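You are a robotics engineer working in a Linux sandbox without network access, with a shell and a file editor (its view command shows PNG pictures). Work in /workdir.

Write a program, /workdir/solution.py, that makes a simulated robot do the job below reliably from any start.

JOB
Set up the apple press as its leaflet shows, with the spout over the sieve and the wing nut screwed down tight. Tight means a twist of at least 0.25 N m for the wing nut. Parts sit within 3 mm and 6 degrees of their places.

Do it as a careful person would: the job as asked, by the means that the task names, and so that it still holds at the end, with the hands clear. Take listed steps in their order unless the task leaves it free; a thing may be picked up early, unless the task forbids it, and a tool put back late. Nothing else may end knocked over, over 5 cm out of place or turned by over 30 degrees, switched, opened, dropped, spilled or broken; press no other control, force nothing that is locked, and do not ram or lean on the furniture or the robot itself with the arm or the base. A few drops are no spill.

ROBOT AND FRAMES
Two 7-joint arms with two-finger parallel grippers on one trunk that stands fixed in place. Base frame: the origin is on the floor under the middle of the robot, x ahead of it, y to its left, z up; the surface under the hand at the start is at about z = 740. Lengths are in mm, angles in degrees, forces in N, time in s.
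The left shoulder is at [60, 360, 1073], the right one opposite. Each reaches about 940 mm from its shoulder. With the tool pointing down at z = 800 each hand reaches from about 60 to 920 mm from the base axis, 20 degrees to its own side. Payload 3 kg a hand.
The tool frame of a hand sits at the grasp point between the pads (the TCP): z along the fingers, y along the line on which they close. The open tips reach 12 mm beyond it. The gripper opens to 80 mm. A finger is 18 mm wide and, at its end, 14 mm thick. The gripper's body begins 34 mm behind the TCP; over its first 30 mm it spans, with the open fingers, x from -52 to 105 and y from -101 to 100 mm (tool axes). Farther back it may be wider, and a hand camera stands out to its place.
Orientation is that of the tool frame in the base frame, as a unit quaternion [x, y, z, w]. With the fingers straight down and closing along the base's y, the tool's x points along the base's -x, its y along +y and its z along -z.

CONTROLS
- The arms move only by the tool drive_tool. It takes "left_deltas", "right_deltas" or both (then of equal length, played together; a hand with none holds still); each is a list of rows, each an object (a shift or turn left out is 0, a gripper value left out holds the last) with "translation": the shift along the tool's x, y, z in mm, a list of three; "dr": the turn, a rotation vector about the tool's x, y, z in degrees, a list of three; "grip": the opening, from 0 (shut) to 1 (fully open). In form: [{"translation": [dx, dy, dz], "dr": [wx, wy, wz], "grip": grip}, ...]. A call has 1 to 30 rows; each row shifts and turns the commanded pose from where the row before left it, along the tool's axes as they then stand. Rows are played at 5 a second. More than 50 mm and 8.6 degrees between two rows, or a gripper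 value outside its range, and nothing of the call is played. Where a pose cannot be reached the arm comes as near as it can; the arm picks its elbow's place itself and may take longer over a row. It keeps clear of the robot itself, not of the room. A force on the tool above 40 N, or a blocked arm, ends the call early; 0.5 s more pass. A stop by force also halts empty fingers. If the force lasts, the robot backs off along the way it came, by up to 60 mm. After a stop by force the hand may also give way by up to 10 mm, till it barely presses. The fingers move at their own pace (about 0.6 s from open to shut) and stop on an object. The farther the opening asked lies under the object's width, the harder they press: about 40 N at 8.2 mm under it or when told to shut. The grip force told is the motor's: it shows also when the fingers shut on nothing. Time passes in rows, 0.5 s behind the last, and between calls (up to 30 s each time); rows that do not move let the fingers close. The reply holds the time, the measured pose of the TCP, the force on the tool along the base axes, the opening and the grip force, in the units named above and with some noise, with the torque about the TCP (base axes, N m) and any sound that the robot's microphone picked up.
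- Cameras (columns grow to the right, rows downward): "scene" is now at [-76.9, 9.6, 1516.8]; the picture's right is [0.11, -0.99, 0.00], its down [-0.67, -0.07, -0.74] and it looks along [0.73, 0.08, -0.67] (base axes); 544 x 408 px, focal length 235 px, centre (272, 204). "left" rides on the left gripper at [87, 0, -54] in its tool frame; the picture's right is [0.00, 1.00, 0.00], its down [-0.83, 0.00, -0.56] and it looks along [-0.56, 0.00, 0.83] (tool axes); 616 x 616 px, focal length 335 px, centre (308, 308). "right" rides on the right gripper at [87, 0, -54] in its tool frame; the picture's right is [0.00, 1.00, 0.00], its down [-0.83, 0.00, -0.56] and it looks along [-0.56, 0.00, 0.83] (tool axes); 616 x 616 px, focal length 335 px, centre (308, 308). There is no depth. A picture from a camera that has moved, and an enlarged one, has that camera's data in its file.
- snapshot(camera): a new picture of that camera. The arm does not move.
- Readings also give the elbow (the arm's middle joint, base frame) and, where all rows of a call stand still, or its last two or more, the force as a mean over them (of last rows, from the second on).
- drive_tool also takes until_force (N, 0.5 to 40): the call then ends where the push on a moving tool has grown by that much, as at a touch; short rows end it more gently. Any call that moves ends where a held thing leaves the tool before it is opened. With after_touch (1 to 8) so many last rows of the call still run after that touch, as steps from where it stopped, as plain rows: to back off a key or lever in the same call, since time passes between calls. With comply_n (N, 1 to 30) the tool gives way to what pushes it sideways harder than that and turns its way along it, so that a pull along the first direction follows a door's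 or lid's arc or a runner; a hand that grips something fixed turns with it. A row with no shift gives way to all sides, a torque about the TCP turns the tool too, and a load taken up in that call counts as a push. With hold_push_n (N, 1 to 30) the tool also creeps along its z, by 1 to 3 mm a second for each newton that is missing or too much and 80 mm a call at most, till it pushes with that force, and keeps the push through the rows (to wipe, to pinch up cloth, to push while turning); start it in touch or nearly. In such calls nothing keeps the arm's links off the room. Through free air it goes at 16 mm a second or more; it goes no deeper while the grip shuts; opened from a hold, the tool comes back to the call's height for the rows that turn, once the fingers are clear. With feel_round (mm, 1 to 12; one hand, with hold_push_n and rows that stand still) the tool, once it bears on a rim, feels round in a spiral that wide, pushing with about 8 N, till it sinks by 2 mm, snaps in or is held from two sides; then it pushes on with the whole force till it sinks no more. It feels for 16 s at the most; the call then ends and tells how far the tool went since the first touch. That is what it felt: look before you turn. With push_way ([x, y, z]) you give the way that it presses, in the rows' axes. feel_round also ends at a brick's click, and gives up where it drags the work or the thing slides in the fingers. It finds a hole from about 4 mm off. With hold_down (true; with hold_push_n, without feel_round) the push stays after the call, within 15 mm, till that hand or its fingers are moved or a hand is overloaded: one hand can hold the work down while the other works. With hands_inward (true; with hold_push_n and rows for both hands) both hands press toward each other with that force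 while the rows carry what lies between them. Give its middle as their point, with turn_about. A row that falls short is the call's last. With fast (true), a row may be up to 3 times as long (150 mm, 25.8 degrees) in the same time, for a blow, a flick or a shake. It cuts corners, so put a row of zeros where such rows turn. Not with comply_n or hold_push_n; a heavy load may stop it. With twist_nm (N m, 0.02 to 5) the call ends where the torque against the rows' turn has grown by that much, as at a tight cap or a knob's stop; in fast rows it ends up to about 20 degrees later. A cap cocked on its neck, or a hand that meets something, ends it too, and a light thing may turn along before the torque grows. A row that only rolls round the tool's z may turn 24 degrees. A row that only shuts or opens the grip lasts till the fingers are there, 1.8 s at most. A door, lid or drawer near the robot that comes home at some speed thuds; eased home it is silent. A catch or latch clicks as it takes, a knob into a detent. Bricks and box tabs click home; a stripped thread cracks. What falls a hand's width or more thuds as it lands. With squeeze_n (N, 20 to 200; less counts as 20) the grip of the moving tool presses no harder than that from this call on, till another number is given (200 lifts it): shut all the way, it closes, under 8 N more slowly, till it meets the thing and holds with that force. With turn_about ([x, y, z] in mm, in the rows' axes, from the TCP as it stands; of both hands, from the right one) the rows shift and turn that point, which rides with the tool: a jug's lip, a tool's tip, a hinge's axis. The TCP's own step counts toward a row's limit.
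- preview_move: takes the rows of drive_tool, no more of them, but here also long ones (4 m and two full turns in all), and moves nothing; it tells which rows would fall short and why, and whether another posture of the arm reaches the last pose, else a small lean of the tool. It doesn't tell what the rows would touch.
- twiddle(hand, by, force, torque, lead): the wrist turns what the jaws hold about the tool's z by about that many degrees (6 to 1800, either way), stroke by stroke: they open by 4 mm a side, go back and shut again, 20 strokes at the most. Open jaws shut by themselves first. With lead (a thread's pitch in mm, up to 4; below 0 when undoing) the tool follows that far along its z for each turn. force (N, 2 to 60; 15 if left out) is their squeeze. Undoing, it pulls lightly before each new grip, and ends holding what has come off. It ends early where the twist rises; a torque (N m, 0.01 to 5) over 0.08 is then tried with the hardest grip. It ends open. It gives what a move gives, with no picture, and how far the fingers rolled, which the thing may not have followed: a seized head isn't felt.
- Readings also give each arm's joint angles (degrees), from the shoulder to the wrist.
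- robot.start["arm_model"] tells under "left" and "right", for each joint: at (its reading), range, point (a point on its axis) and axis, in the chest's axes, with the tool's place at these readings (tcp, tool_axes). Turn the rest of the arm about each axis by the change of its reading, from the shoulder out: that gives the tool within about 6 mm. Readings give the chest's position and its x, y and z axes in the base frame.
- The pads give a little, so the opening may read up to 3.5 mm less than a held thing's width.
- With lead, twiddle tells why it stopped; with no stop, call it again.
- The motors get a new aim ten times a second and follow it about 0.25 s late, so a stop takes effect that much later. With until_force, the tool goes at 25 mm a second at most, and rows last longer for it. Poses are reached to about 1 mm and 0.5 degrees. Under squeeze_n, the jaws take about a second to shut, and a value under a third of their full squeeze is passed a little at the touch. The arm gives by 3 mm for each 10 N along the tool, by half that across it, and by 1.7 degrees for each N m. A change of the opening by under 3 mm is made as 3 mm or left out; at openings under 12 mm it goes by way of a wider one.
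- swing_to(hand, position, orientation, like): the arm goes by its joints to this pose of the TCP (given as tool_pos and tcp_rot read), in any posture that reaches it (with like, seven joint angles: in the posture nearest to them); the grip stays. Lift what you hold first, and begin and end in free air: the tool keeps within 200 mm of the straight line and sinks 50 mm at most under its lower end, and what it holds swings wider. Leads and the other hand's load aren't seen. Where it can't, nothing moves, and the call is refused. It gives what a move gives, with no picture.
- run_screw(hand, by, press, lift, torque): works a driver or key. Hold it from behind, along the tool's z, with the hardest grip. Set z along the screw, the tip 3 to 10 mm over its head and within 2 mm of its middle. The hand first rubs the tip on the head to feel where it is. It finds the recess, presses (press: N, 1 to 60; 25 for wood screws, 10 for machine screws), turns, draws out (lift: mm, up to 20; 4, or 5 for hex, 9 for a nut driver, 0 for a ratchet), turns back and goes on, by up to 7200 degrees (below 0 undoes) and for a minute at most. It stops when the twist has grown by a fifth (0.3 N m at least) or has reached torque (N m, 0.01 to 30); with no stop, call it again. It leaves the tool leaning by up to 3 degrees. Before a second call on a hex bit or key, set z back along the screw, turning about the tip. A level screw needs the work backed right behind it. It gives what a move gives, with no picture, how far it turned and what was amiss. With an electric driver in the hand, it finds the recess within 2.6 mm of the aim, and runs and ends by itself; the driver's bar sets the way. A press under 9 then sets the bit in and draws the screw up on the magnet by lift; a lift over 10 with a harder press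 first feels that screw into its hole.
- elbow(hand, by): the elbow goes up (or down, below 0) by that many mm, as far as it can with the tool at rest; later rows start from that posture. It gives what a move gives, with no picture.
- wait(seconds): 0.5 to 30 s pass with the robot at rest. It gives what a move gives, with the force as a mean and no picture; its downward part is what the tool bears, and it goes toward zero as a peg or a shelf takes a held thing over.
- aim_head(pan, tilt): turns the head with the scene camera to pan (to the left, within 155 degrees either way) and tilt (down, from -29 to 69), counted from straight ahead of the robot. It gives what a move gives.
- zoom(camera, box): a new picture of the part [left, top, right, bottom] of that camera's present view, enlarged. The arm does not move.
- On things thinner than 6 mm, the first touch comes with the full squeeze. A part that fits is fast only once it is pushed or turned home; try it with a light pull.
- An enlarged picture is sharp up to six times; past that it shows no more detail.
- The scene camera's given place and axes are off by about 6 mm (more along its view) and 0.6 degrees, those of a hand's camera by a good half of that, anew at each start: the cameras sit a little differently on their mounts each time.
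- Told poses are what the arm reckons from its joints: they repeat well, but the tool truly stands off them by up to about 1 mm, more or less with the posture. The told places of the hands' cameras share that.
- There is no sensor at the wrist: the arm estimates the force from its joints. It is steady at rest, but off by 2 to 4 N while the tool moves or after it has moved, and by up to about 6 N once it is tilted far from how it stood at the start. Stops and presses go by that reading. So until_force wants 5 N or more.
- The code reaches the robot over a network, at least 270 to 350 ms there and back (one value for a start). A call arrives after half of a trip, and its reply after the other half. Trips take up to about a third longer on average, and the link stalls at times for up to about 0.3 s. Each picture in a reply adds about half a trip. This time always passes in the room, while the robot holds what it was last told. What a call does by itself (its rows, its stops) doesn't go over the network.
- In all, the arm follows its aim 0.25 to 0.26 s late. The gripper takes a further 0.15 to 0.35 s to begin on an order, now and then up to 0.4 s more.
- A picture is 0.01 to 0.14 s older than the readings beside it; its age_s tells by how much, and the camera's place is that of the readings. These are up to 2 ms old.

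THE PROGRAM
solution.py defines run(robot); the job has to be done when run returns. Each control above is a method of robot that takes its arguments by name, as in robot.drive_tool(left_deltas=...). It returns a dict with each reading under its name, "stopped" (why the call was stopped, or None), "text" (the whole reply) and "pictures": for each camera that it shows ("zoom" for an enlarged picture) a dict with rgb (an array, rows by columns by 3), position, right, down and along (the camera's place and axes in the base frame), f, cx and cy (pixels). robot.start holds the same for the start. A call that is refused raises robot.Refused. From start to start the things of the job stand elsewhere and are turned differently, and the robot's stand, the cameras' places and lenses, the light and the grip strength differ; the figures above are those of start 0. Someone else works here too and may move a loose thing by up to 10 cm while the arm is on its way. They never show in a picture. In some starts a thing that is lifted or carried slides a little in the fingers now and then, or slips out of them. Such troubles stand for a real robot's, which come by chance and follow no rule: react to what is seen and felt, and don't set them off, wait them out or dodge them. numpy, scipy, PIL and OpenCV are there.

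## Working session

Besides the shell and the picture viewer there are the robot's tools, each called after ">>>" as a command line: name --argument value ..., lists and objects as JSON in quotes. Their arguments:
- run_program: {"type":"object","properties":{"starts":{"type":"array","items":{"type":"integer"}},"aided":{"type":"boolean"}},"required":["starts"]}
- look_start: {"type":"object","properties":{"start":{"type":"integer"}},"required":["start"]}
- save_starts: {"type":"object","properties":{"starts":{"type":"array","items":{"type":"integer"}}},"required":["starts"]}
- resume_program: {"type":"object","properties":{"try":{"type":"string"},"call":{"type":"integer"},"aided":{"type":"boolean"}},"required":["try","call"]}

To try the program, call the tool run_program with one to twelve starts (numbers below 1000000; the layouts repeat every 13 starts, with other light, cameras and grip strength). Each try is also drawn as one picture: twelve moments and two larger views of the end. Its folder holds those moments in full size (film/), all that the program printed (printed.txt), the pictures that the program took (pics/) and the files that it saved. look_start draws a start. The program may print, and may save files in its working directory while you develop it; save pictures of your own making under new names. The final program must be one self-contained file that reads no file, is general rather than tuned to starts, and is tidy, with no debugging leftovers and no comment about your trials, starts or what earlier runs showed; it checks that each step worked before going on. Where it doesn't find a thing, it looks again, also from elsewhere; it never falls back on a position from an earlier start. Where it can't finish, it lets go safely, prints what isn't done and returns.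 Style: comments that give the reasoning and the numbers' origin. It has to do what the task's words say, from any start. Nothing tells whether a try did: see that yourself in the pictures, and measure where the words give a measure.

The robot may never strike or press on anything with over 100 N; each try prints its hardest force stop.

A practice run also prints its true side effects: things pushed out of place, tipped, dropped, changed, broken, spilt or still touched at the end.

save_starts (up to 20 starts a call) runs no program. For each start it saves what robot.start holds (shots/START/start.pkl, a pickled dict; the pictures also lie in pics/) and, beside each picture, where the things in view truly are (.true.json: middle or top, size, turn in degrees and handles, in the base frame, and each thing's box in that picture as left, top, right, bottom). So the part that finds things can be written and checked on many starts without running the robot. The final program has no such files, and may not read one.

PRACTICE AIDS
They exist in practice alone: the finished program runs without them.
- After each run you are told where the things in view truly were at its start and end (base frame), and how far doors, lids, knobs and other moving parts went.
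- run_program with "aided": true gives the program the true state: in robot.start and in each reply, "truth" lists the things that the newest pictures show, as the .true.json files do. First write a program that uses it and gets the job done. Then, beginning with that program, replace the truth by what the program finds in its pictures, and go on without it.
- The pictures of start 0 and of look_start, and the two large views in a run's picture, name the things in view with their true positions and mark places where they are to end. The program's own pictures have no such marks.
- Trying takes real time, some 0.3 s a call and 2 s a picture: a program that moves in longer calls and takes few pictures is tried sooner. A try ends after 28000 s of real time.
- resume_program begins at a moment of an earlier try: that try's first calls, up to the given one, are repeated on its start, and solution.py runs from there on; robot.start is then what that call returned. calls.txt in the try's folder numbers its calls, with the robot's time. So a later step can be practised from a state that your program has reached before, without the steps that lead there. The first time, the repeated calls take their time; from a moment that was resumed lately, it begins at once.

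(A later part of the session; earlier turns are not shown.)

```bash
cd /workdir && cat dev/x_log.py; ls runs/058_start87/fits | head -50 | tr '\n' ' '; grep -n "^ *6[3-8] " runs/058_start87/log.txt | cut -c1-600; sed -n 62,70p runs/058_start87/calls.txt | cut -c1-400
```

```text
import re,pickle,time,os,traceback
np.set_printoptions(precision=2,suppress=True,linewidth=200)
LOG=open('log.txt','w'); NCALL=[0]; JOB=[None]; TRUTH=[None]; os.makedirs('fits',exist_ok=True)
def log(*a): print(*a,file=LOG,flush=True)
_call=Link.call
def call(self,control,**k):
    r=_call(self,control,**k); NCALL[0]+=1
    side='left' if ('left_deltas' in k or 'left' in (k.get('camera'),k.get('hand'))) else 'right'
    for p in r.get('pictures',{}).values(): p['_n']=NCALL[0]
    if r.get('truth') and control in('snapshot','zoom'): TRUTH[0]=r['truth']; pickle.dump(r['truth'],open(f'fits/{NCALL[0]:04d}_truth.pkl','wb'))
    if control in('snapshot','zoom'): log(f"{NCALL[0]:4d} {control} {side} {k.get('box','')}"); return r
    o={a:b for a,b in k.items() if not a.endswith('deltas')}; R=self.readings
    log(f"{NCALL[0]:4d} t={R['clock']:.0f} {control[:5]} {side[0]} n={len(k.get(side+'_deltas',[]))} {o or ''} p={R[side+'_tool_pos']} F={R[side+'_wrist_force']} M={R[side+'_ft_torque']} o={R[side+'_opening']} g={R[side+'_grasp_force']} q7={R[side+'_joint angles'][6]} q={R[side+'_joint angles'][:3]}",'STOP '+r['stopped'][:70] if r.get('stopped') else '',['sound '+l for l in r['text'].split('\n') if re.search('sound|thud|heard|click|crack',l)] or '')
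    return r
Link.call=call
ALLK={k.name:k for k in (STAND,)+PARTS}
_fit=fit
def fit(shape,T,views,spread,others=(),frame=None,**k):
    X,share=_fit(shape,T,views,spread,others,frame,**k)
    name=[n for n,kk in ALLK.items() if kk.shape is shape]; name=name[0].split()[-1] if name else 'x'
    if len(views)==1:
        F=SAME if frame is None else frame; d=difference(X,T); d=np.r_[d[:3]@F[:3,:3],d[3:]@F[:3,:3]]
        log(f"     fit {name} share={share:.2f} d={d} at={X[:3,3]} yaw={yaw_of(X):.1f} tilt={tilt_of(X):.1f}")
        v=views[0]; im=np.clip(v.rgb-25,0,255).astype(np.uint8).copy()
        P,n,w,dr=outline(shape,X,v,others)
        for p,ww in zip(v.project(P),w): cv2.circle(im,tuple((p*16).astype(int)),12,(0,255,255) if ww>0.41 else (255,0,255),-1,cv2.LINE_AA,4)
        tag=f'fits/{NCALL[0]:04d}_{name}'; tag+='b' if os.path.exists(tag+'.jpg') else ''
        if NCALL[0]>43:
            cv2.imwrite(tag+'.jpg',im[::-1,::-1,::-1])
            pickle.dump(dict(pose=v.pose,f=v.f,centre=v.centre,free=np.packbits(v.free),X=X,T=T,frame=frame,share=share,others=[([n for n,kk in ALLK.items() if kk.shape is sh][0],P) for sh,P in others],pic=getattr(v,'pic',None)),open(tag+'.pkl','wb'))
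    return X,share
def save_state(job):
    st=dict(things=[(t.kind.name,t.pose) for t in job.things],built=[job.things.index(t) for t in job.built],move=job.move and (job.arms.index(job.move.arm),job.things.index(job.move.thing)),top=job.top,clutter=job.clutter,
        arms=[(a.mount,a.offset,a.stand,job.things.index(a.held) if a.held else None,a.grasp and tuple(a.grasp),a.grip) for a in job.arms],
        start=job.link.robot.start if False else START[0],readings={k:v for k,v in job.link.readings.items() if k not in('pictures','truth')},n=NCALL[0])
    pickle.dump(st,open(f'state_{NCALL[0]}.pkl','wb')); log('STATE',NCALL[0])
START=[None]
class Shim:
    def __init__(s,robot,start): s._r=robot; s.start=start
    def __getattr__(s,n): return getattr(s._r,n)
def load_state(robot,path):
    st=pickle.load(open(path,'rb')); START[0]=st['start']; NCALL[0]=st['n']
    job=Job(Shim(robot,st['start'])); job.link.readings.update(st['readings']); job.link.readings.update({k:v for k,v in robot.start.items() if k!='pictures'})
    job.things=[Thing(ALLK[n],T) for n,T in st['things']]; job.built=[job.things[k] for k in st['built']]
    if st['move']: job.move=Move(0,job.arms[st['move'][0]],job.things[st['move'][1]],None,None,None)
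    job.stand=job.things[0]; job.top,job.clutter=st['top'],st['clutter']
    for a,(m,o,s,h,g,gr) in zip(job.arms,st['arms']):
        a.mount,a.offset,a.stand,a.grip=m,o,s,gr; a.held=None if h is None else job.things[h]; a.grasp=g and Grasp(*g)
    return job
def wrap_method(name,before=None):
    f=getattr(Job,name)
    def g(self,*a,**k):
        if START[0] is None:
            START[0]=dict(self.link.robot.start); START[0]['pictures']={c:{**p,'rgb':np.zeros(p['rgb'].shape[:2]+(0,),np.uint8)} for c,p in START[0]['pictures'].items()}
        if before: before(self,*a,**k)
        try: return f(self,*a,**k)
        except Trouble as e:
            if not hasattr(e,'seen'): e.seen=1; log('TROUBLE',name,e)
            raise
    setattr(Job,name,g)
def gidx(m):
    for L in (ALL_GRASPS,PRESSES):
        for i,g in enumerate(L.get(m.thing.kind.name,())):
            if g is m.grasp: return i
def lm(tag): return lambda s,m,*a,**k: log(f"== {tag} {m.thing.kind.name} {m.arm.side} g{gidx(m)} cost={m.cost:.1f} from {m.source[:3,3]} yaw {yaw_of(m.source):.0f} to {m.goal[:3,3]} yaw {yaw_of(m.goal):.0f} cpu={time.process_time():.0f}")
wrap_method('advance',lambda s,*a: save_state(s))
wrap_method('take',lm('take')); wrap_method('drag',lm('drag'))
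wrap_method('insert',lambda s,arm,goal,*a: log('== put',goal[:3,3],round(yaw_of(goal),1)))
wrap_method('survey'); wrap_method('search',lambda s,t,*a: log('== search',t.kind.name))
_calibrate=calibrate
def calibrate(*a):
    r=_calibrate(*a); log('calib',difference(r[0],CAMERA),r[1][:3,3],yaw_of(r[1]),r[2]); return r

_drive=Arm.drive
def drive(self,poses,*a,**k):
    r=_drive(self,poses,*a,**k)
    if len(poses) and not r: log('     err',difference(self.pose,poses[-1]).round(1))
    return r
Arm.drive=drive

NPIC={}
_vi=View.__init__
def vi(self,picture,*a,**k):
    _vi(self,picture,*a,**k); self.pic=picture.get('_n'); self.raw=picture['rgb']
View.__init__=vi
wrap_method('screw',lambda s: (save_state(s),log('== screw')))
wrap_method('recover',lambda s: (save_state(s),log('== recover'))); wrap_method('inspect',lambda s: log('== inspect')); wrap_method('lay_down',lambda s,*a: log('== lay_down'))

_inp=Job.in_place
def in_place(self,arm,pose,step):
    if pose is None: log('!! verdict',step.kind.name,'not seen'); return False
    r=_inp(self,arm,pose,step); miss=inv(arm.stand@step.place)@pose; m=step.kind.shape.middle
    log('!! verdict' if not r else '   verdict',step.kind.name,r,(apply(miss,m)-m).round(1),round(wrap(yaw_of(miss),step.kind.period or 1),1),round(tilt_of(miss),1)); return r
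Job.in_place=in_place
_ff=find_fallen
def find_fallen(kind,views,spot,known,tilts):
    t=time.process_time(); r=_ff(kind,views,spot,known,tilts)
    log('!! fallen',kind.name,tilts[0],None if r[0] is None else (apply(r[0],kind.shape.middle),round(lean_of(kind,r[0]))),round(r[1],2),f'{time.process_time()-t:.0f}s'); return r
def dumpviews(views): return [(np.clip(v.raw,0,255),v.pose,v.f,v.centre,np.packbits(v.free)) for v in views]
_fa=Scene.find_at
def find_at(self,kind,spot,views,last):
    pickle.dump(dict(kind=kind.name,last=last,spot=spot,built=[0]*len(self.built),known=[(t.kind.name,t.pose) for t in self.things if t.pose is not None],truth=TRUTH[0],
        views=dumpviews(views)),open(f'find_{NCALL[0]}.pkl','wb'))
    r=_fa(self,kind,spot,views,last); log('!! find_at',kind.name,r is not None and (apply(r,kind.shape.middle),round(lean_of(kind,r)))); return r
Scene.find_at=find_at
_la=Scene.look_around; LAST=[None]
def look_around(self,*a): LAST[0]=_la(self,*a); return LAST[0]
Scene.look_around=look_around
_cf=Scene.confirm
def confirm(self,thing,pose):
    known=[(t.kind.name,t.pose) for t in self.things if t.pose is not None]; r=_cf(self,thing,pose); kind=thing.kind
    pickle.dump(dict(kind=kind.name,last=pose,spot=apply(pose,kind.shape.middle),known=known,truth=TRUTH[0],views=dumpviews(LAST[0][1])),open(f'conf_{NCALL[0]}.pkl','wb'))
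    tr=[t for t in TRUTH[0] or [] if kind.name.split()[-1] in t['name']]; tr=tr and min(tr,key=lambda t:norm(t['centre']-apply(pose,kind.shape.middle)))
    log('!! confirm',kind.name,bool(r) and (thing.middle,round(lean_of(kind,thing.pose)),thing.pose[2,:3]),'truth',tr and (tr['centre'],tr.get('tilt'))); return r
Scene.confirm=confirm
wrap_method('true_up',lambda s,*a: log('== true_up'))
_cl=clutter
def clutter(views,top,known):
    r=_cl(views,top,known); log('!! clutter',len(r),int((norm(r[:,:2]-known[0][1][:2,3])<170).sum())); return r
_sth=Scene.still_there
def still_there(self,thing,views):
    r=_sth(self,thing,views)
    if not r: log('!! not there',thing.kind.name,thing.middle)
    return r
Scene.still_there=still_there
wrap_method('follow_stand',lambda s,p: log('!! follow_stand',difference(p@s.stand.pose,s.stand.pose)))
_sn=Job.see_nut
def see_nut(self,*a):
    r=_sn(self,*a); log('   nut height',round(r,1)); return r
Job.see_nut=see_nut
_mf=Job.misfit
def _tu(s):
    pass
_tu0=Job.true_up
def true_up(self):
    def mf(arm,pose,step):
        r=_mf(arm,pose,step); miss=inv(arm.stand@step.place)@pose; m=step.kind.shape.middle; seen[step.kind.name+str(id(step)%97)]=f"{(apply(miss,m)-m).round(1)} {wrap(yaw_of(miss),step.kind.period):.1f} {r:.2f}"; return r
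    seen={}; self.misfit=mf
    try: _tu0(self)
    finally: del self.misfit; log('!! trued',seen,'checks',self.checks)
Job.true_up=true_up
0004_truth.pkl 0006_truth.pkl 0008_truth.pkl 0010_truth.pkl 0013_truth.pkl 0015_truth.pkl 0017_truth.pkl 0019_truth.pkl 0022_truth.pkl 0025_truth.pkl 0028_truth.pkl 0031_truth.pkl 0035_truth.pkl 0038_truth.pkl 0041_truth.pkl 0044_bag.jpg 0044_bag.pkl 0044_block.jpg 0044_block.pkl 0044_pan.jpg 0044_pan.pkl 0044_panb.jpg 0044_panb.pkl 0044_truth.pkl 0046_beaker.jpg 0046_beaker.pkl 0046_truth.pkl 0050_beaker.jpg 0050_beaker.pkl 0050_truth.pkl 0053_beaker.jpg 0053_beaker.pkl 0053_truth.pkl 0055_beaker.jpg 0055_beaker.pkl 0055_truth.pkl 0060_beaker.jpg 0060_beaker.pkl 0060_beakerb.jpg 0060_beakerb.pkl 0060_truth.pkl 0063_sieve.jpg 0063_sieve.pkl 0063_truth.pkl 0071_truth.pkl 0073_truth.pkl 0075_truth.pkl 0078_truth.pkl 0081_truth.pkl 0084_truth.pkl 116:  63 snapshot right 
118:  64 t=152 drive r n=3 {'until_force': 7.0} p=[482.2, 217.1, 778.8] F=[0.4, -2.8, 6.1] M=[0.23, -0.12, 0.02] o=67.8 g=0.1 q7=-41.4 q=[41.1, 53.4, 15.9]  
120:  65 t=154 drive r n=1 {'until_force': 7.0} p=[481.8, 217.5, 778.7] F=[2.3, -1.1, 0.1] M=[0.28, 0.27, 0.14] o=68.0 g=0.0 q7=-41.0 q=[41.2, 53.4, 15.8] STOP stopped in row 1 (right hand): the force on the tool changed by as muc 
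121:  66 t=156 drive r n=1  p=[482.2, 216.9, 778.3] F=[0.8, -0.6, 0.4] M=[0.16, 0.17, 0.13] o=0.0 g=18.2 q7=-41.5 q=[41.0, 53.6, 16.0]  
122:  67 t=157 drive r n=2  p=[482.4, 217.2, 778.9] F=[2.9, -1.7, -0.2] M=[0.3, 0.38, 0.18] o=46.9 g=0.1 q7=-41.2 q=[41.1, 53.4, 15.9] STOP stopped in row 1 (right hand): the force on the tool passed its limit  
123:  68 t=162 drive r n=3 {'until_force': 7.0} p=[482.8, 217.0, 869.0] F=[1.3, -2.4, -2.2] M=[0.38, 0.13, 0.06] o=46.3 g=0.2 q7=-42.3 q=[39.4, 44.3, 18.3]  
62 147.6 s drive_tool
63 148.0 s snapshot
64 152.5 s drive_tool
65 153.8 s drive_tool
66 155.7 s drive_tool
67 157.2 s drive_tool
68 162.0 s drive_tool
69 167.3 s drive_tool
70 171.1 s drive_tool
```

```bash
cd /workdir/runs/058_start89/fits && python3 -c "
from PIL import Image
ims=[Image.open(f) for f in ('0283_cage.jpg','0304_cage.jpg','0308_cage.jpg')]
W=Image.new('RGB',(616*3,616))
for i,m in enumerate(ims): W.paste(m,(616*i,0))
W.save('/tmp/v.png')"; grep -n "RIM_HOLDS" -B3 -A3 /workdir/src/f_plan.py
```

```text
195-           NUT.name: presses_at([(0, 0, 30)], NUT.rest),
196-           BAG.name: presses_at([(0, 34, 72)], BAG.rest)}
197-# To slide a full cage, its wall is taken above the bags.
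198:RIM_HOLDS = GRASPS[CAGE.name] + [grasp._replace(pose=raised(grasp.pose, 11), cost=3.0) for grasp in GRASPS[CAGE.name]]
199-
200-
201-def turns_of(kind, pose):
```

View /tmp/v.png

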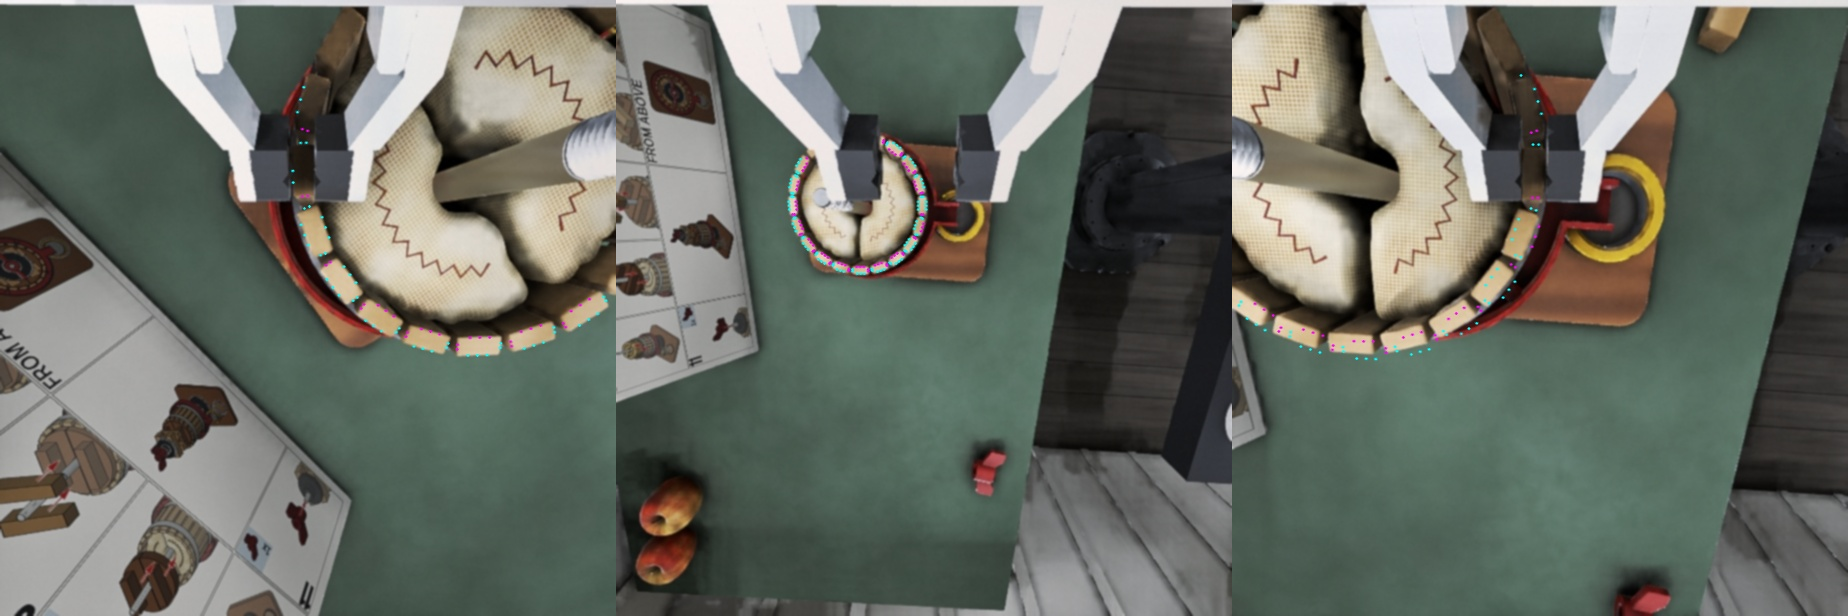

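```bash
cd /workdir && for f in runs/05[4-8]*/log.txt; do grep -A12 "== take cage" $f | grep "fit cage" | sed -n 2p | cut -c1-90; done | head -30; echo; grep -l "== true_up" runs/0[45]*/log.txt | while read f; do awk '/== true_up/{t=1} /!! trued/{t=0} t&&/fit cage/{print FILENAME, $0}' $f; done | cut -c1-150; grep -n "CAGE\b" src/c_kinds.py; grep -n "def cage" -A16 src/b_shapes.py
```

```text
     fit cage share=0.57 d=[-1.19  1.29  0.06 -0.12 -0.11 -1.01] at=[608.49  58.12 825.28]
     fit cage share=0.93 d=[-0.89  0.6  -0.84 -0.93  0.06  0.99] at=[739.76 -87.84 740.08]
     fit cage share=0.81 d=[ 0.4  -0.06 -0.02  0.   -0.    0.02] at=[ 750.16 -156.9   740.
     fit cage share=0.92 d=[-0.12  0.26 -0.   -0.   -0.    0.03] at=[ 754.53 -283.75  740.
     fit cage share=0.89 d=[ 0.09  0.04  0.   -0.    0.    0.01] at=[ 621.46 -143.46  740.
     fit cage share=0.90 d=[-0.94 -0.73 -0.76 -0.73 -0.03  0.86] at=[ 747.93 -194.38  739.
     fit cage share=0.93 d=[-1.   -0.68 -0.61 -0.48 -0.07  0.79] at=[781.93 -50.69 739.76]
     fit cage share=0.88 d=[-1.49 -0.73 -0.96 -0.95 -0.04  1.41] at=[738.49 -87.76 740.01]
     fit cage share=0.92 d=[-1.73 -0.63 -1.01 -0.9  -0.04  1.55] at=[ 757.81 -143.95  739.
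     fit cage share=0.93 d=[-0.67 -0.17 -0.5  -0.39 -0.04  0.52] at=[ 755.9  -214.9   739.
     fit cage share=0.27 d=[-0.53 -1.2   0.01 -0.    0.   -0.25] at=[ 616.27 -151.44  740.
     fit cage share=0.92 d=[-2.08 -0.85 -0.89 -0.8  -0.09  1.86] at=[ 748.14 -196.05  739.

runs/046_start59/log.txt      fit cage share=0.89 d=[ 0.19  0.07  0.01 -0.    0.   -0.03] at=[634.97  53.46 823.01] yaw=53.0 tilt=0.1
runs/046_start59/log.txt      fit cage share=0.91 d=[-1.56 -0.13 -1.18 -0.94 -0.11  1.24] at=[633.79  54.67 822.82] yaw=51.6 tilt=0.3
runs/050_start62/log.txt      fit cage share=0.67 d=[ 0.5  -0.14  0.01 -0.    0.   -0.12] at=[606.95  53.91 823.41] yaw=-14.2 tilt=0.2
runs/050_start62/log.txt      fit cage share=0.91 d=[-1.95  1.16 -1.03  0.91 -0.09 -1.71] at=[607.59  51.73 822.94] yaw=-12.4 tilt=0.4
runs/050_start68/log.txt      fit cage share=0.86 d=[ 0.06 -0.42  0.01 -0.    0.   -0.05] at=[595.68 120.48 823.43] yaw=108.1 tilt=0.0
runs/050_start68/log.txt      fit cage share=0.84 d=[-1.14  0.4  -0.33  0.23 -0.08 -0.94] at=[596.78 121.22 822.71] yaw=109.0 tilt=0.6
runs/050_start68/log.txt      fit cage share=0.82 d=[ 0.29 -0.08 -0.01 -0.    0.    0.  ] at=[593.51 117.9  823.37] yaw=-160.9 tilt=0.1
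runs/050_start68/log.txt      fit cage share=0.76 d=[-0.99 -0.59 -1.03 -0.82 -0.08  0.73] at=[593.12 116.7  823.37] yaw=-162.0 tilt=0.0
runs/050_start68/log.txt      fit cage share=0.91 d=[-0.68  0.58 -3.06 -1.04 -1.75 -0.15] at=[593.65 118.7  822.26] yaw=-161.4 tilt=1.6
runs/056_start59/log.txt      fit cage share=0.91 d=[ 0.1   0.04  0.   -0.   -0.   -0.01] at=[636.8   51.94 823.  ] yaw=178.0 tilt=0.1
runs/056_start59/log.txt      fit cage share=0.90 d=[-1.15 -0.94 -0.69 -0.51 -0.13  0.89] at=[635.84  51.01 822.79] yaw=177.0 tilt=0.3
runs/057_start71/log.txt      fit cage share=0.89 d=[-0.15  0.19  0.01  0.    0.   -0.01] at=[625.36 105.39 823.2 ] yaw=-34.3 tilt=0.0
runs/057_start71/log.txt      fit cage share=0.93 d=[-1.6  -1.17 -0.88 -0.79 -0.04  1.41] at=[627.24 106.19 822.95] yaw=-35.9 tilt=0.4
runs/057_start74/log.txt      fit cage share=0.66 d=[ 0.1  -0.01  0.01  0.    0.    0.04] at=[625.73  58.73 823.89] yaw=-24.2 tilt=0.2
runs/057_start74/log.txt      fit cage share=0.87 d=[-1.73  0.93 -0.77  0.63 -0.1  -1.47] at=[625.7   56.02 823.28] yaw=-22.6 tilt=0.7
runs/057_start74/log.txt      fit cage share=0.59 d=[ 0.47 -0.04  0.01 -0.    0.    0.05] at=[623.51  61.59 823.62] yaw=-22.5 tilt=0.2
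runs/057_start74/log.txt      fit cage share=0.75 d=[-1.69 -1.74  0.01  0.22 -0.13  1.38] at=[625.55  62.   822.29] yaw=-23.5 tilt=1.2
runs/057_start74/log.txt      fit cage share=0.86 d=[-0.18  0.51 -2.77 -0.7  -1.31 -0.08] at=[624.56  60.1  821.03] yaw=-23.0 tilt=2.2
runs/057_start74/log.txt      fit cage share=0.65 d=[-0.15 -0.09  0.01  0.   -0.    0.08] at=[624.06  59.18 823.72] yaw=174.6 tilt=0.2
runs/057_start74/log.txt      fit cage share=0.84 d=[-1.3  -0.2  -0.74 -0.74  0.01  1.29] at=[623.75  57.45 823.27] yaw=173.3 tilt=0.5
runs/058_start82/log.txt      fit cage share=0.88 d=[ 0.17  0.64  0.01 -0.   -0.    0.05] at=[684.96  91.34 823.2 ] yaw=144.2 tilt=0.1
runs/058_start82/log.txt      fit cage share=0.88 d=[-0.73  0.   -0.61 -0.29 -0.21  0.35] at=[684.39  90.63 823.12] yaw=143.8 tilt=0.3
runs/058_start83/log.txt      fit cage share=0.75 d=[ 0.52 -0.35 -0.01 -0.   -0.   -0.07] at=[676.92  42.05 823.67] yaw=-15.3 tilt=0.1
runs/058_start83/log.txt      fit cage share=0.69 d=[-1.91 -2.34  0.2   0.41 -0.2   1.57] at=[679.65  42.97 822.39] yaw=-16.3 tilt=1.2
runs/058_start83/log.txt      fit cage share=0.87 d=[-1.14  1.79 -2.99 -1.48 -2.2  -0.58] at=[677.3   42.25 820.93] yaw=-15.9 tilt=0.9
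runs/058_start84/log.txt      fit cage share=0.84 d=[0.06 0.14 0.01 0.   0.   0.05] at=[623.99 104.44 823.17] yaw=-16.5 tilt=0.1
runs/058_start84/log.txt      fit cage share=0.92 d=[-1.65  1.01 -0.69  0.57 -0.11 -1.39] at=[624.34 102.4  822.79] yaw=-15.1 tilt=0.6
runs/058_start87/log.txt      fit cage share=0.88 d=[-0.32 -0.07  0.01 -0.   -0.   -0.01] at=[624.46  58.73 823.3 ] yaw=174.0 tilt=0.0
runs/058_start87/log.txt      fit cage share=0.90 d=[-1.02  0.17 -0.53 -0.47 -0.06  0.91] at=[624.49  57.62 822.9 ] yaw=173.0 tilt=0.4
runs/058_start87/log.txt      fit cage share=0.84 d=[-0.6   0.21 -0.01  0.    0.    0.  ] at=[625.97  58.17 823.55] yaw=172.0 tilt=0.1
runs/058_start87/log.txt      fit cage share=0.86 d=[-0.18  0.21  0.28  0.19  0.06  0.29] at=[626.19  58.14 823.27] yaw=171.8 tilt=0.3
runs/058_start87/log.txt      fit cage share=0.89 d=[ 0.17 -0.15  0.01 -0.   -0.    0.05] at=[625.05  57.29 823.24] yaw=132.9 tilt=0.1
runs/058_start87/log.txt      fit cage share=0.81 d=[-0.18 -0.31 -0.07 -0.28  0.15  0.43] at=[624.51  57.37 823.16] yaw=132.4 tilt=0.1
runs/058_start89/log.txt      fit cage share=0.83 d=[ 0.17 -0.1   0.01  0.    0.    0.05] at=[695.1   87.9  823.13] yaw=-35.9 tilt=0.0
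runs/058_start89/log.txt      fit cage share=0.88 d=[-1.32  0.29 -1.19  1.11  0.   -1.27] at=[694.1   86.54 822.56] yaw=-34.2 tilt=0.2
runs/058_start89/log.txt      fit cage share=0.71 d=[ 0.32 -0.09  0.01  0.   -0.    0.03] at=[693.29  88.26 822.91] yaw=-176.2 tilt=0.1
runs/058_start89/log.txt      fit cage share=0.18 d=[-0.84 -1.04 -0.18 -0.17 -0.    0.83] at=[692.36  87.44 822.65] yaw=-176.9 tilt=0.5
runs/058_start89/log.txt      fit cage share=0.44 d=[-0.62  1.01 -1.28 -0.8  -0.65  0.02] at=[686.36 103.64 818.79] yaw=-176.2 tilt=14.8
runs/058_start90/log.txt      fit cage share=0.86 d=[-0.61 -0.1  -0.01 -0.    0.   -0.06] at=[610.57 -31.54 822.66] yaw=-121.3 tilt=0.0
runs/058_start90/log.txt      fit cage share=0.91 d=[-1.04 -0.91 -0.46 -0.2  -0.17  0.67] at=[611.12 -33.05 822.03] yaw=-122.0 tilt=0.3
runs/058_start90/log.txt      fit cage share=0.82 d=[-0.21  0.26  0.01 -0.   -0.    0.09] at=[611.72 -33.08 822.3 ] yaw=147.9 tilt=0.1
runs/058_start90/log.txt      fit cage share=0.92 d=[-0.98 -0.46 -0.83 -0.66 -0.02  0.81] at=[610.5  -33.65 822.09] yaw=146.9 tilt=0.2
runs/058_start90/log.txt      fit cage share=0.91 d=[-0.71 -0.24 -0.   -0.   -0.   -0.01] at=[610.14 -30.84 822.3 ] yaw=-123.3 tilt=0.1
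runs/058_start90/log.txt      fit cage share=0.86 d=[-1.96  0.13 -1.45 -1.2  -0.14  1.68] at=[612.11 -31.79 821.72] yaw=-125.2 tilt=0.4
9:CAGE = Kind("cage", 1, cage_shape(), SAME, 18, ((0.17, -0.35, -0.8), (0.46, 0.0, 0.8)), 45)
18:PARTS = (PAN, CAGE, BAG, BOARD, BLOCK, PLATE, NUT, SIEVE, BEAKER)
31:    flips = {BLOCK.name: [angle * EX for angle in (90, 180, 270)], CAGE.name: [180 * EX], NUT.name: [180 * EZ]}
54:def cage_shape():
55-    s = Shape()
56-    for angle in range(0, 360, 18):
57-        s.slab(rectangle(55, 62, -7.7, 7.7), 0, 80, 1.0, turn(angle * EZ), bottom=False, step=4)
58-    # The slats' upright edges lie too close together to tell apart; their tops and the hoops remain.
59-    s.edges = s.edges[np.abs(s.edges[:, 5]) < 0.5]
60-    for z in (8.5, 19, 60.5, 72):
61-        radial = np.c_[arc(1.0, count=50), np.zeros(50)]
62-        s.edge(63.4 * radial + z * EZ, np.cross(EZ, radial), radial, radial)
63-    return s
64-
65-
66-def bag_shape():
67-    """Half a round, bulging along y.  The cloth has lumps of a millimetre, so the exact place comes from
68-    the red zigzag seam on top."""
69-    s = Shape().tube(13, 52.5, 0, 72, 2, 178, 8).rod(52.3, 5, 67, 4, 9, 171)
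70-    s.solids = Shape().tube(15, 49.5, 3, 69, 6, 174, 6).solids
```

```bash
cd /workdir && sed -n 150,295p src/f_plan.py; cat dev/p.py; cat dev/x_t.py
```

```text
        """How far inside the table's edge the points are."""
        cells = (points[:, :2] - (AREA[0][0], AREA[1][0])) / CELL
        return ndimage.map_coordinates(self.edge_map, cells.T, order=1, mode="nearest")

    def around_hand(self, T, opening):
        """The air (mm) around the fingers and around the rest of the gripper."""
        boxes = hand_boxes(opening)
        near = self.points[self.tree.query_ball_point(apply(T, (15, 0, -50)), 175)]
        local = apply(inv(T), near)[:, None]
        air = norm(np.maximum(np.maximum(boxes[:, 0] - local, local - boxes[:, 1]), 0)).min(0, initial=60.0)
        air = np.minimum(air, over_table(T, boxes))
        return air[6:].min(), air[:6].min()

    def air_on_way(self, T, grasp, lift):
        """The least air around the fingers and the gripper on the way to this grasp at T from `lift` above,
        or None if it is too little."""
        way = [backed(T, back) for back in np.arange(0, grasp.back, 10)]
        way += [backed(T, grasp.back, height) for height in [h for h in (0, 12, 30, 55, 85, 120, 160) if h < lift] + [lift]]
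        fingers, body = np.inf, np.inf
        for pose in way:
            fingers, body = np.minimum((fingers, body), self.around_hand(pose, opening_for(grasp)))
            if fingers < 0.8 or body < 3:
                return None
        return fingers, body

    def around_arm(self, arm, q):
        middles, radii = arm.spheres(q)
        return (np.minimum(self.tree.query(middles)[0], middles[..., 2] - TABLE_Z) - radii).min(1)

    def around_points(self, points):
        return min(self.tree.query(points, distance_upper_bound=60)[0].min(), points[:, 2].min() - TABLE_Z)


def clear_of(kind, grasps):
    """Those grasps with which the hand can come straight down on a resting part without touching it."""
    rest = raised(kind.rest, TABLE_Z)
    room = Room(apply(rest, kind.shape.skin))
    return [grasp for grasp in grasps if room.air_on_way(rest @ grasp.pose, grasp, LOOK_HEIGHT)]


GRASPS = {kind.name: clear_of(kind, grasps_of(kind)) for kind in PARTS}
# The hold in a bag's notch is too shallow to pull on.
ALL_GRASPS = {kind.name: [grasp for grasp in GRASPS[kind.name] if grasp.cost < 3] + spare_grasps_of(kind) for kind in PARTS}
PRESSES = {BLOCK.name: presses_at([(0, 0, 20), (32, 0, 20)], BLOCK.rest),
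           BOARD.name: presses_at([(0, 29.25, 32), (-40, 12, 14), (40, 12, 14), (0, 46, 14)], BOARD.rest),
           NUT.name: presses_at([(0, 0, 30)], NUT.rest),
           BAG.name: presses_at([(0, 34, 72)], BAG.rest)}
# To slide a full cage, its wall is taken above the bags.
RIM_HOLDS = GRASPS[CAGE.name] + [grasp._replace(pose=raised(grasp.pose, 11), cost=3.0) for grasp in GRASPS[CAGE.name]]


def turns_of(kind, pose):
    """The poses, turned about its own axis, at which a part looks and serves as at this one."""
    if kind is NUT:
        angles = np.arange(0, 360, 15) if np.array_equal(pose[2, :3].round(3), EZ) else [0]
    else:
        angles = np.arange(0, 360, kind.period or 15)
    return [pose @ turn(angle * EZ) for angle in angles]


def rate_grasps(arm, grasps, poses, lift, room):
    """For each grasp: the least cost of having the hand on a part at one of these poses, and up to `lift` above it
    (inf if it can't be had), and the pose at which that cost is met."""
    tools = np.array(poses)[None] @ np.array([grasp.pose for grasp in grasps])[:, None]
    above = raised(tools @ np.array([shift(z=-grasp.back) for grasp in grasps])[:, None], lift)
    costs = np.full(tools.shape[:2], np.inf)
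    # The lower the hand is, the less it can lean before the gripper's body lies on the table.
    likely = tools[..., 2, 2] < np.interp(tools[..., 2, 3] - TABLE_Z, (30, 150), (-0.49, 0.3))
    likely &= (norm(tools[..., :2, 3] - arm.shoulder[:2]) < 930) & (arm.sign * tools[..., 1, 3] > -280)  # off the other hand
    if likely.any():
        stages = [tools[likely], above[likely]]
        if stages[0][:, 2, 2].max() > -0.49:
            stages.append(stages[1] @ shift(z=-BACK_OFF))
        q, strain = arm.chain.postures(np.concatenate(stages))
        low, high = np.split(q, len(stages))[:2]
        air = np.min([room.around_arm(arm, low + wrap(high - low) * part) for part in (0, 0.5, 1)], 0)
        costs[likely] = strain.reshape(len(stages), -1).max(0) + np.where(air < arm.margin, np.inf, 2 * np.maximum(0, 1 - air / 50) ** 2)
    best, best_pose = np.full(len(grasps), np.inf), [poses[0]] * len(grasps)
    for i, grasp in enumerate(grasps):
        for j in np.argsort(costs[i]):
            if costs[i, j] >= best[i]:
                break
            air = room.air_on_way(tools[i, j], grasp, lift)
            cost = costs[i, j] + max(0, 1 - air[0] / 3) ** 2 + 2 * max(0, 1 - air[1] / 16) ** 2 if air else np.inf
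            if cost < best[i]:
                best[i], best_pose[i] = cost, poses[j]
    return best, best_pose


def sweep(A, B, laps=0, bow=(0.0, 0.0, 0.0)):
    """Poses from A to B, a row apart, off the straight line by `bow` in the middle.
    What turns about the vertical does so the short way round, plus `laps`."""
    quaternion = Rotation.from_matrix((B @ inv(A))[:3, :3]).as_quat()
    twist = wrap(2 * np.degrees(np.arctan2(quaternion[2], quaternion[3]))) + 360 * laps
    swing, move, bow = rotvec_of(turn(-twist * EZ) @ B @ inv(A)), B[:3, 3] - A[:3, 3], np.array(bow)
    count = int(max(np.hypot(twist, norm(swing)) / 7.9, np.hypot(norm(move), np.pi * norm(bow)) / 40)) + 1
    poses = []
    for part in np.arange(1, count + 1) / count:
        T = turn(part * twist * EZ) @ turn(part * swing) @ A
        T[:3, 3] = A[:3, 3] + part * move + np.sin(np.pi * part) * bow
        poses.append(T)
    return poses


def find_route(arm, start, q7, goal, opening, room, load=None):
    """Poses that take the hand up, across and down to the goal, or None.  `load` are the points of a held part in
    the tool's frame."""
    def air_at(T):
        return min(*room.around_hand(T, opening), np.inf if load is None else room.around_points(apply(T, load)))

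    def roomy(T, ends):
        """The way across keeps 22 mm of air, since the arm lags and cuts corners; toward a tighter end, down to 8."""
        return air_at(T) > min(22, *(max(8, air - 1) + 0.15 * norm(difference(T, end) * (1, 1, 1, 2, 2, 2)) for end, air in ends))

    def cost(way):
        """Low and short ways come first, and those from which a load that slips would stay on the table."""
        height, bow = way
        risk = 0.0
        if load is not None:
            parts, (a, b) = np.linspace(0, 1, 9)[:, None], (apply(T, load.mean(0)) for T in (start, goal))
            inside = room.inside_edge(a + parts * (b - a) + np.sin(np.pi * parts) * bow)
            risk = np.maximum(np.minimum(120, inside[0] + parts[:, 0] * (inside[-1] - inside[0])) - inside, 0).max()
        return height + 0.6 * norm(bow) + bow[2] / 4 + 8 * risk

    heights = {max(TABLE_Z + z, min(start[2, 3], goal[2, 3])) for z in (0, 95, 130, 190, 260, 330, 400)}
    # A bow toward the shoulder gets round the spindle and keeps a leaning hand within reach; one upward gets over it.
    inward = unit((arm.shoulder - (start + goal)[:3, 3] / 2) * (1, 1, 0))
    aside = unit(np.cross(EZ, goal[:3, 3] - start[:3, 3]))
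    bows = [pull * inward + hump * EZ for pull in (0, 130, 260) for hump in (0, 90)] + [by * aside for by in (-160, -80, 80, 160)]
    for height, bow in sorted(itertools.product(heights, bows), key=cost):
        A, B = (raised(T, max(0.0, height - T[2, 3])) for T in (start, goal))
        ends = [(T, air_at(T)) for T in (A, B)]
        for laps in (0, -1, 1) if min(air for _, air in ends) > 8 else ():
            up, across, down = sweep(start, A), sweep(A, B, laps, bow), sweep(B, goal)
            if not all(roomy(T, ends) for T in across) or not all(min(room.around_hand(T, opening)) > 0.5 for T in down):
                continue
            way = up + across + down
            q, strain = arm.chain.postures(np.array(way))
            q[:, 6] = np.unwrap(np.r_[q7, q[:, 6]], period=360)[1:]
            if q[len(up):, 6].min() < arm.chain.low[6] + 6 or q[len(up):, 6].max() > arm.chain.high[6] - 6:
                continue
            smooth = np.abs(np.diff(q, axis=0)).max() < 40
            if smooth and np.isfinite(strain[len(up):]).all() and room.around_arm(arm, q[len(up):]).min() > arm.margin - 5:
                return way
            break
    return None
import re
def sub(f,a,b,n=1):
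    s=open(f).read(); assert s.count(a)>=1,(f,a); assert n==0 or s.count(a)==n,(f,a,s.count(a)); open(f,'w').write(s.replace(a,b))
def between(f,a,b,new):
    s=open(f).read(); i=s.index(a); j=s.index(b,i) if b else len(s); open(f,'w').write(s[:i]+new+s[j:])
RESUME=None
def run(robot):
    try:
        job=load_state(robot,RESUME); job.move=None; job.checks=4
        class Done(Exception): pass
        adv=Job.advance
        def advance(s):
            log([(t['centre'],t['yaw'],t.get('tilt')) for t in TRUTH[0] or [] if 'bag' in t['name'] or 'cage' in t['name'] or 'pan' in t['name']])
            if not s.checks and len(s.built)>=6: raise Done()
            adv(s)
        Job.advance=advance
        try: job.assemble()
        except Done: pass
        job.withdraw()
    except Exception:
        log(traceback.format_exc()); print(traceback.format_exc()[-300:])
    log('== end cpu',round(time.process_time()))
```

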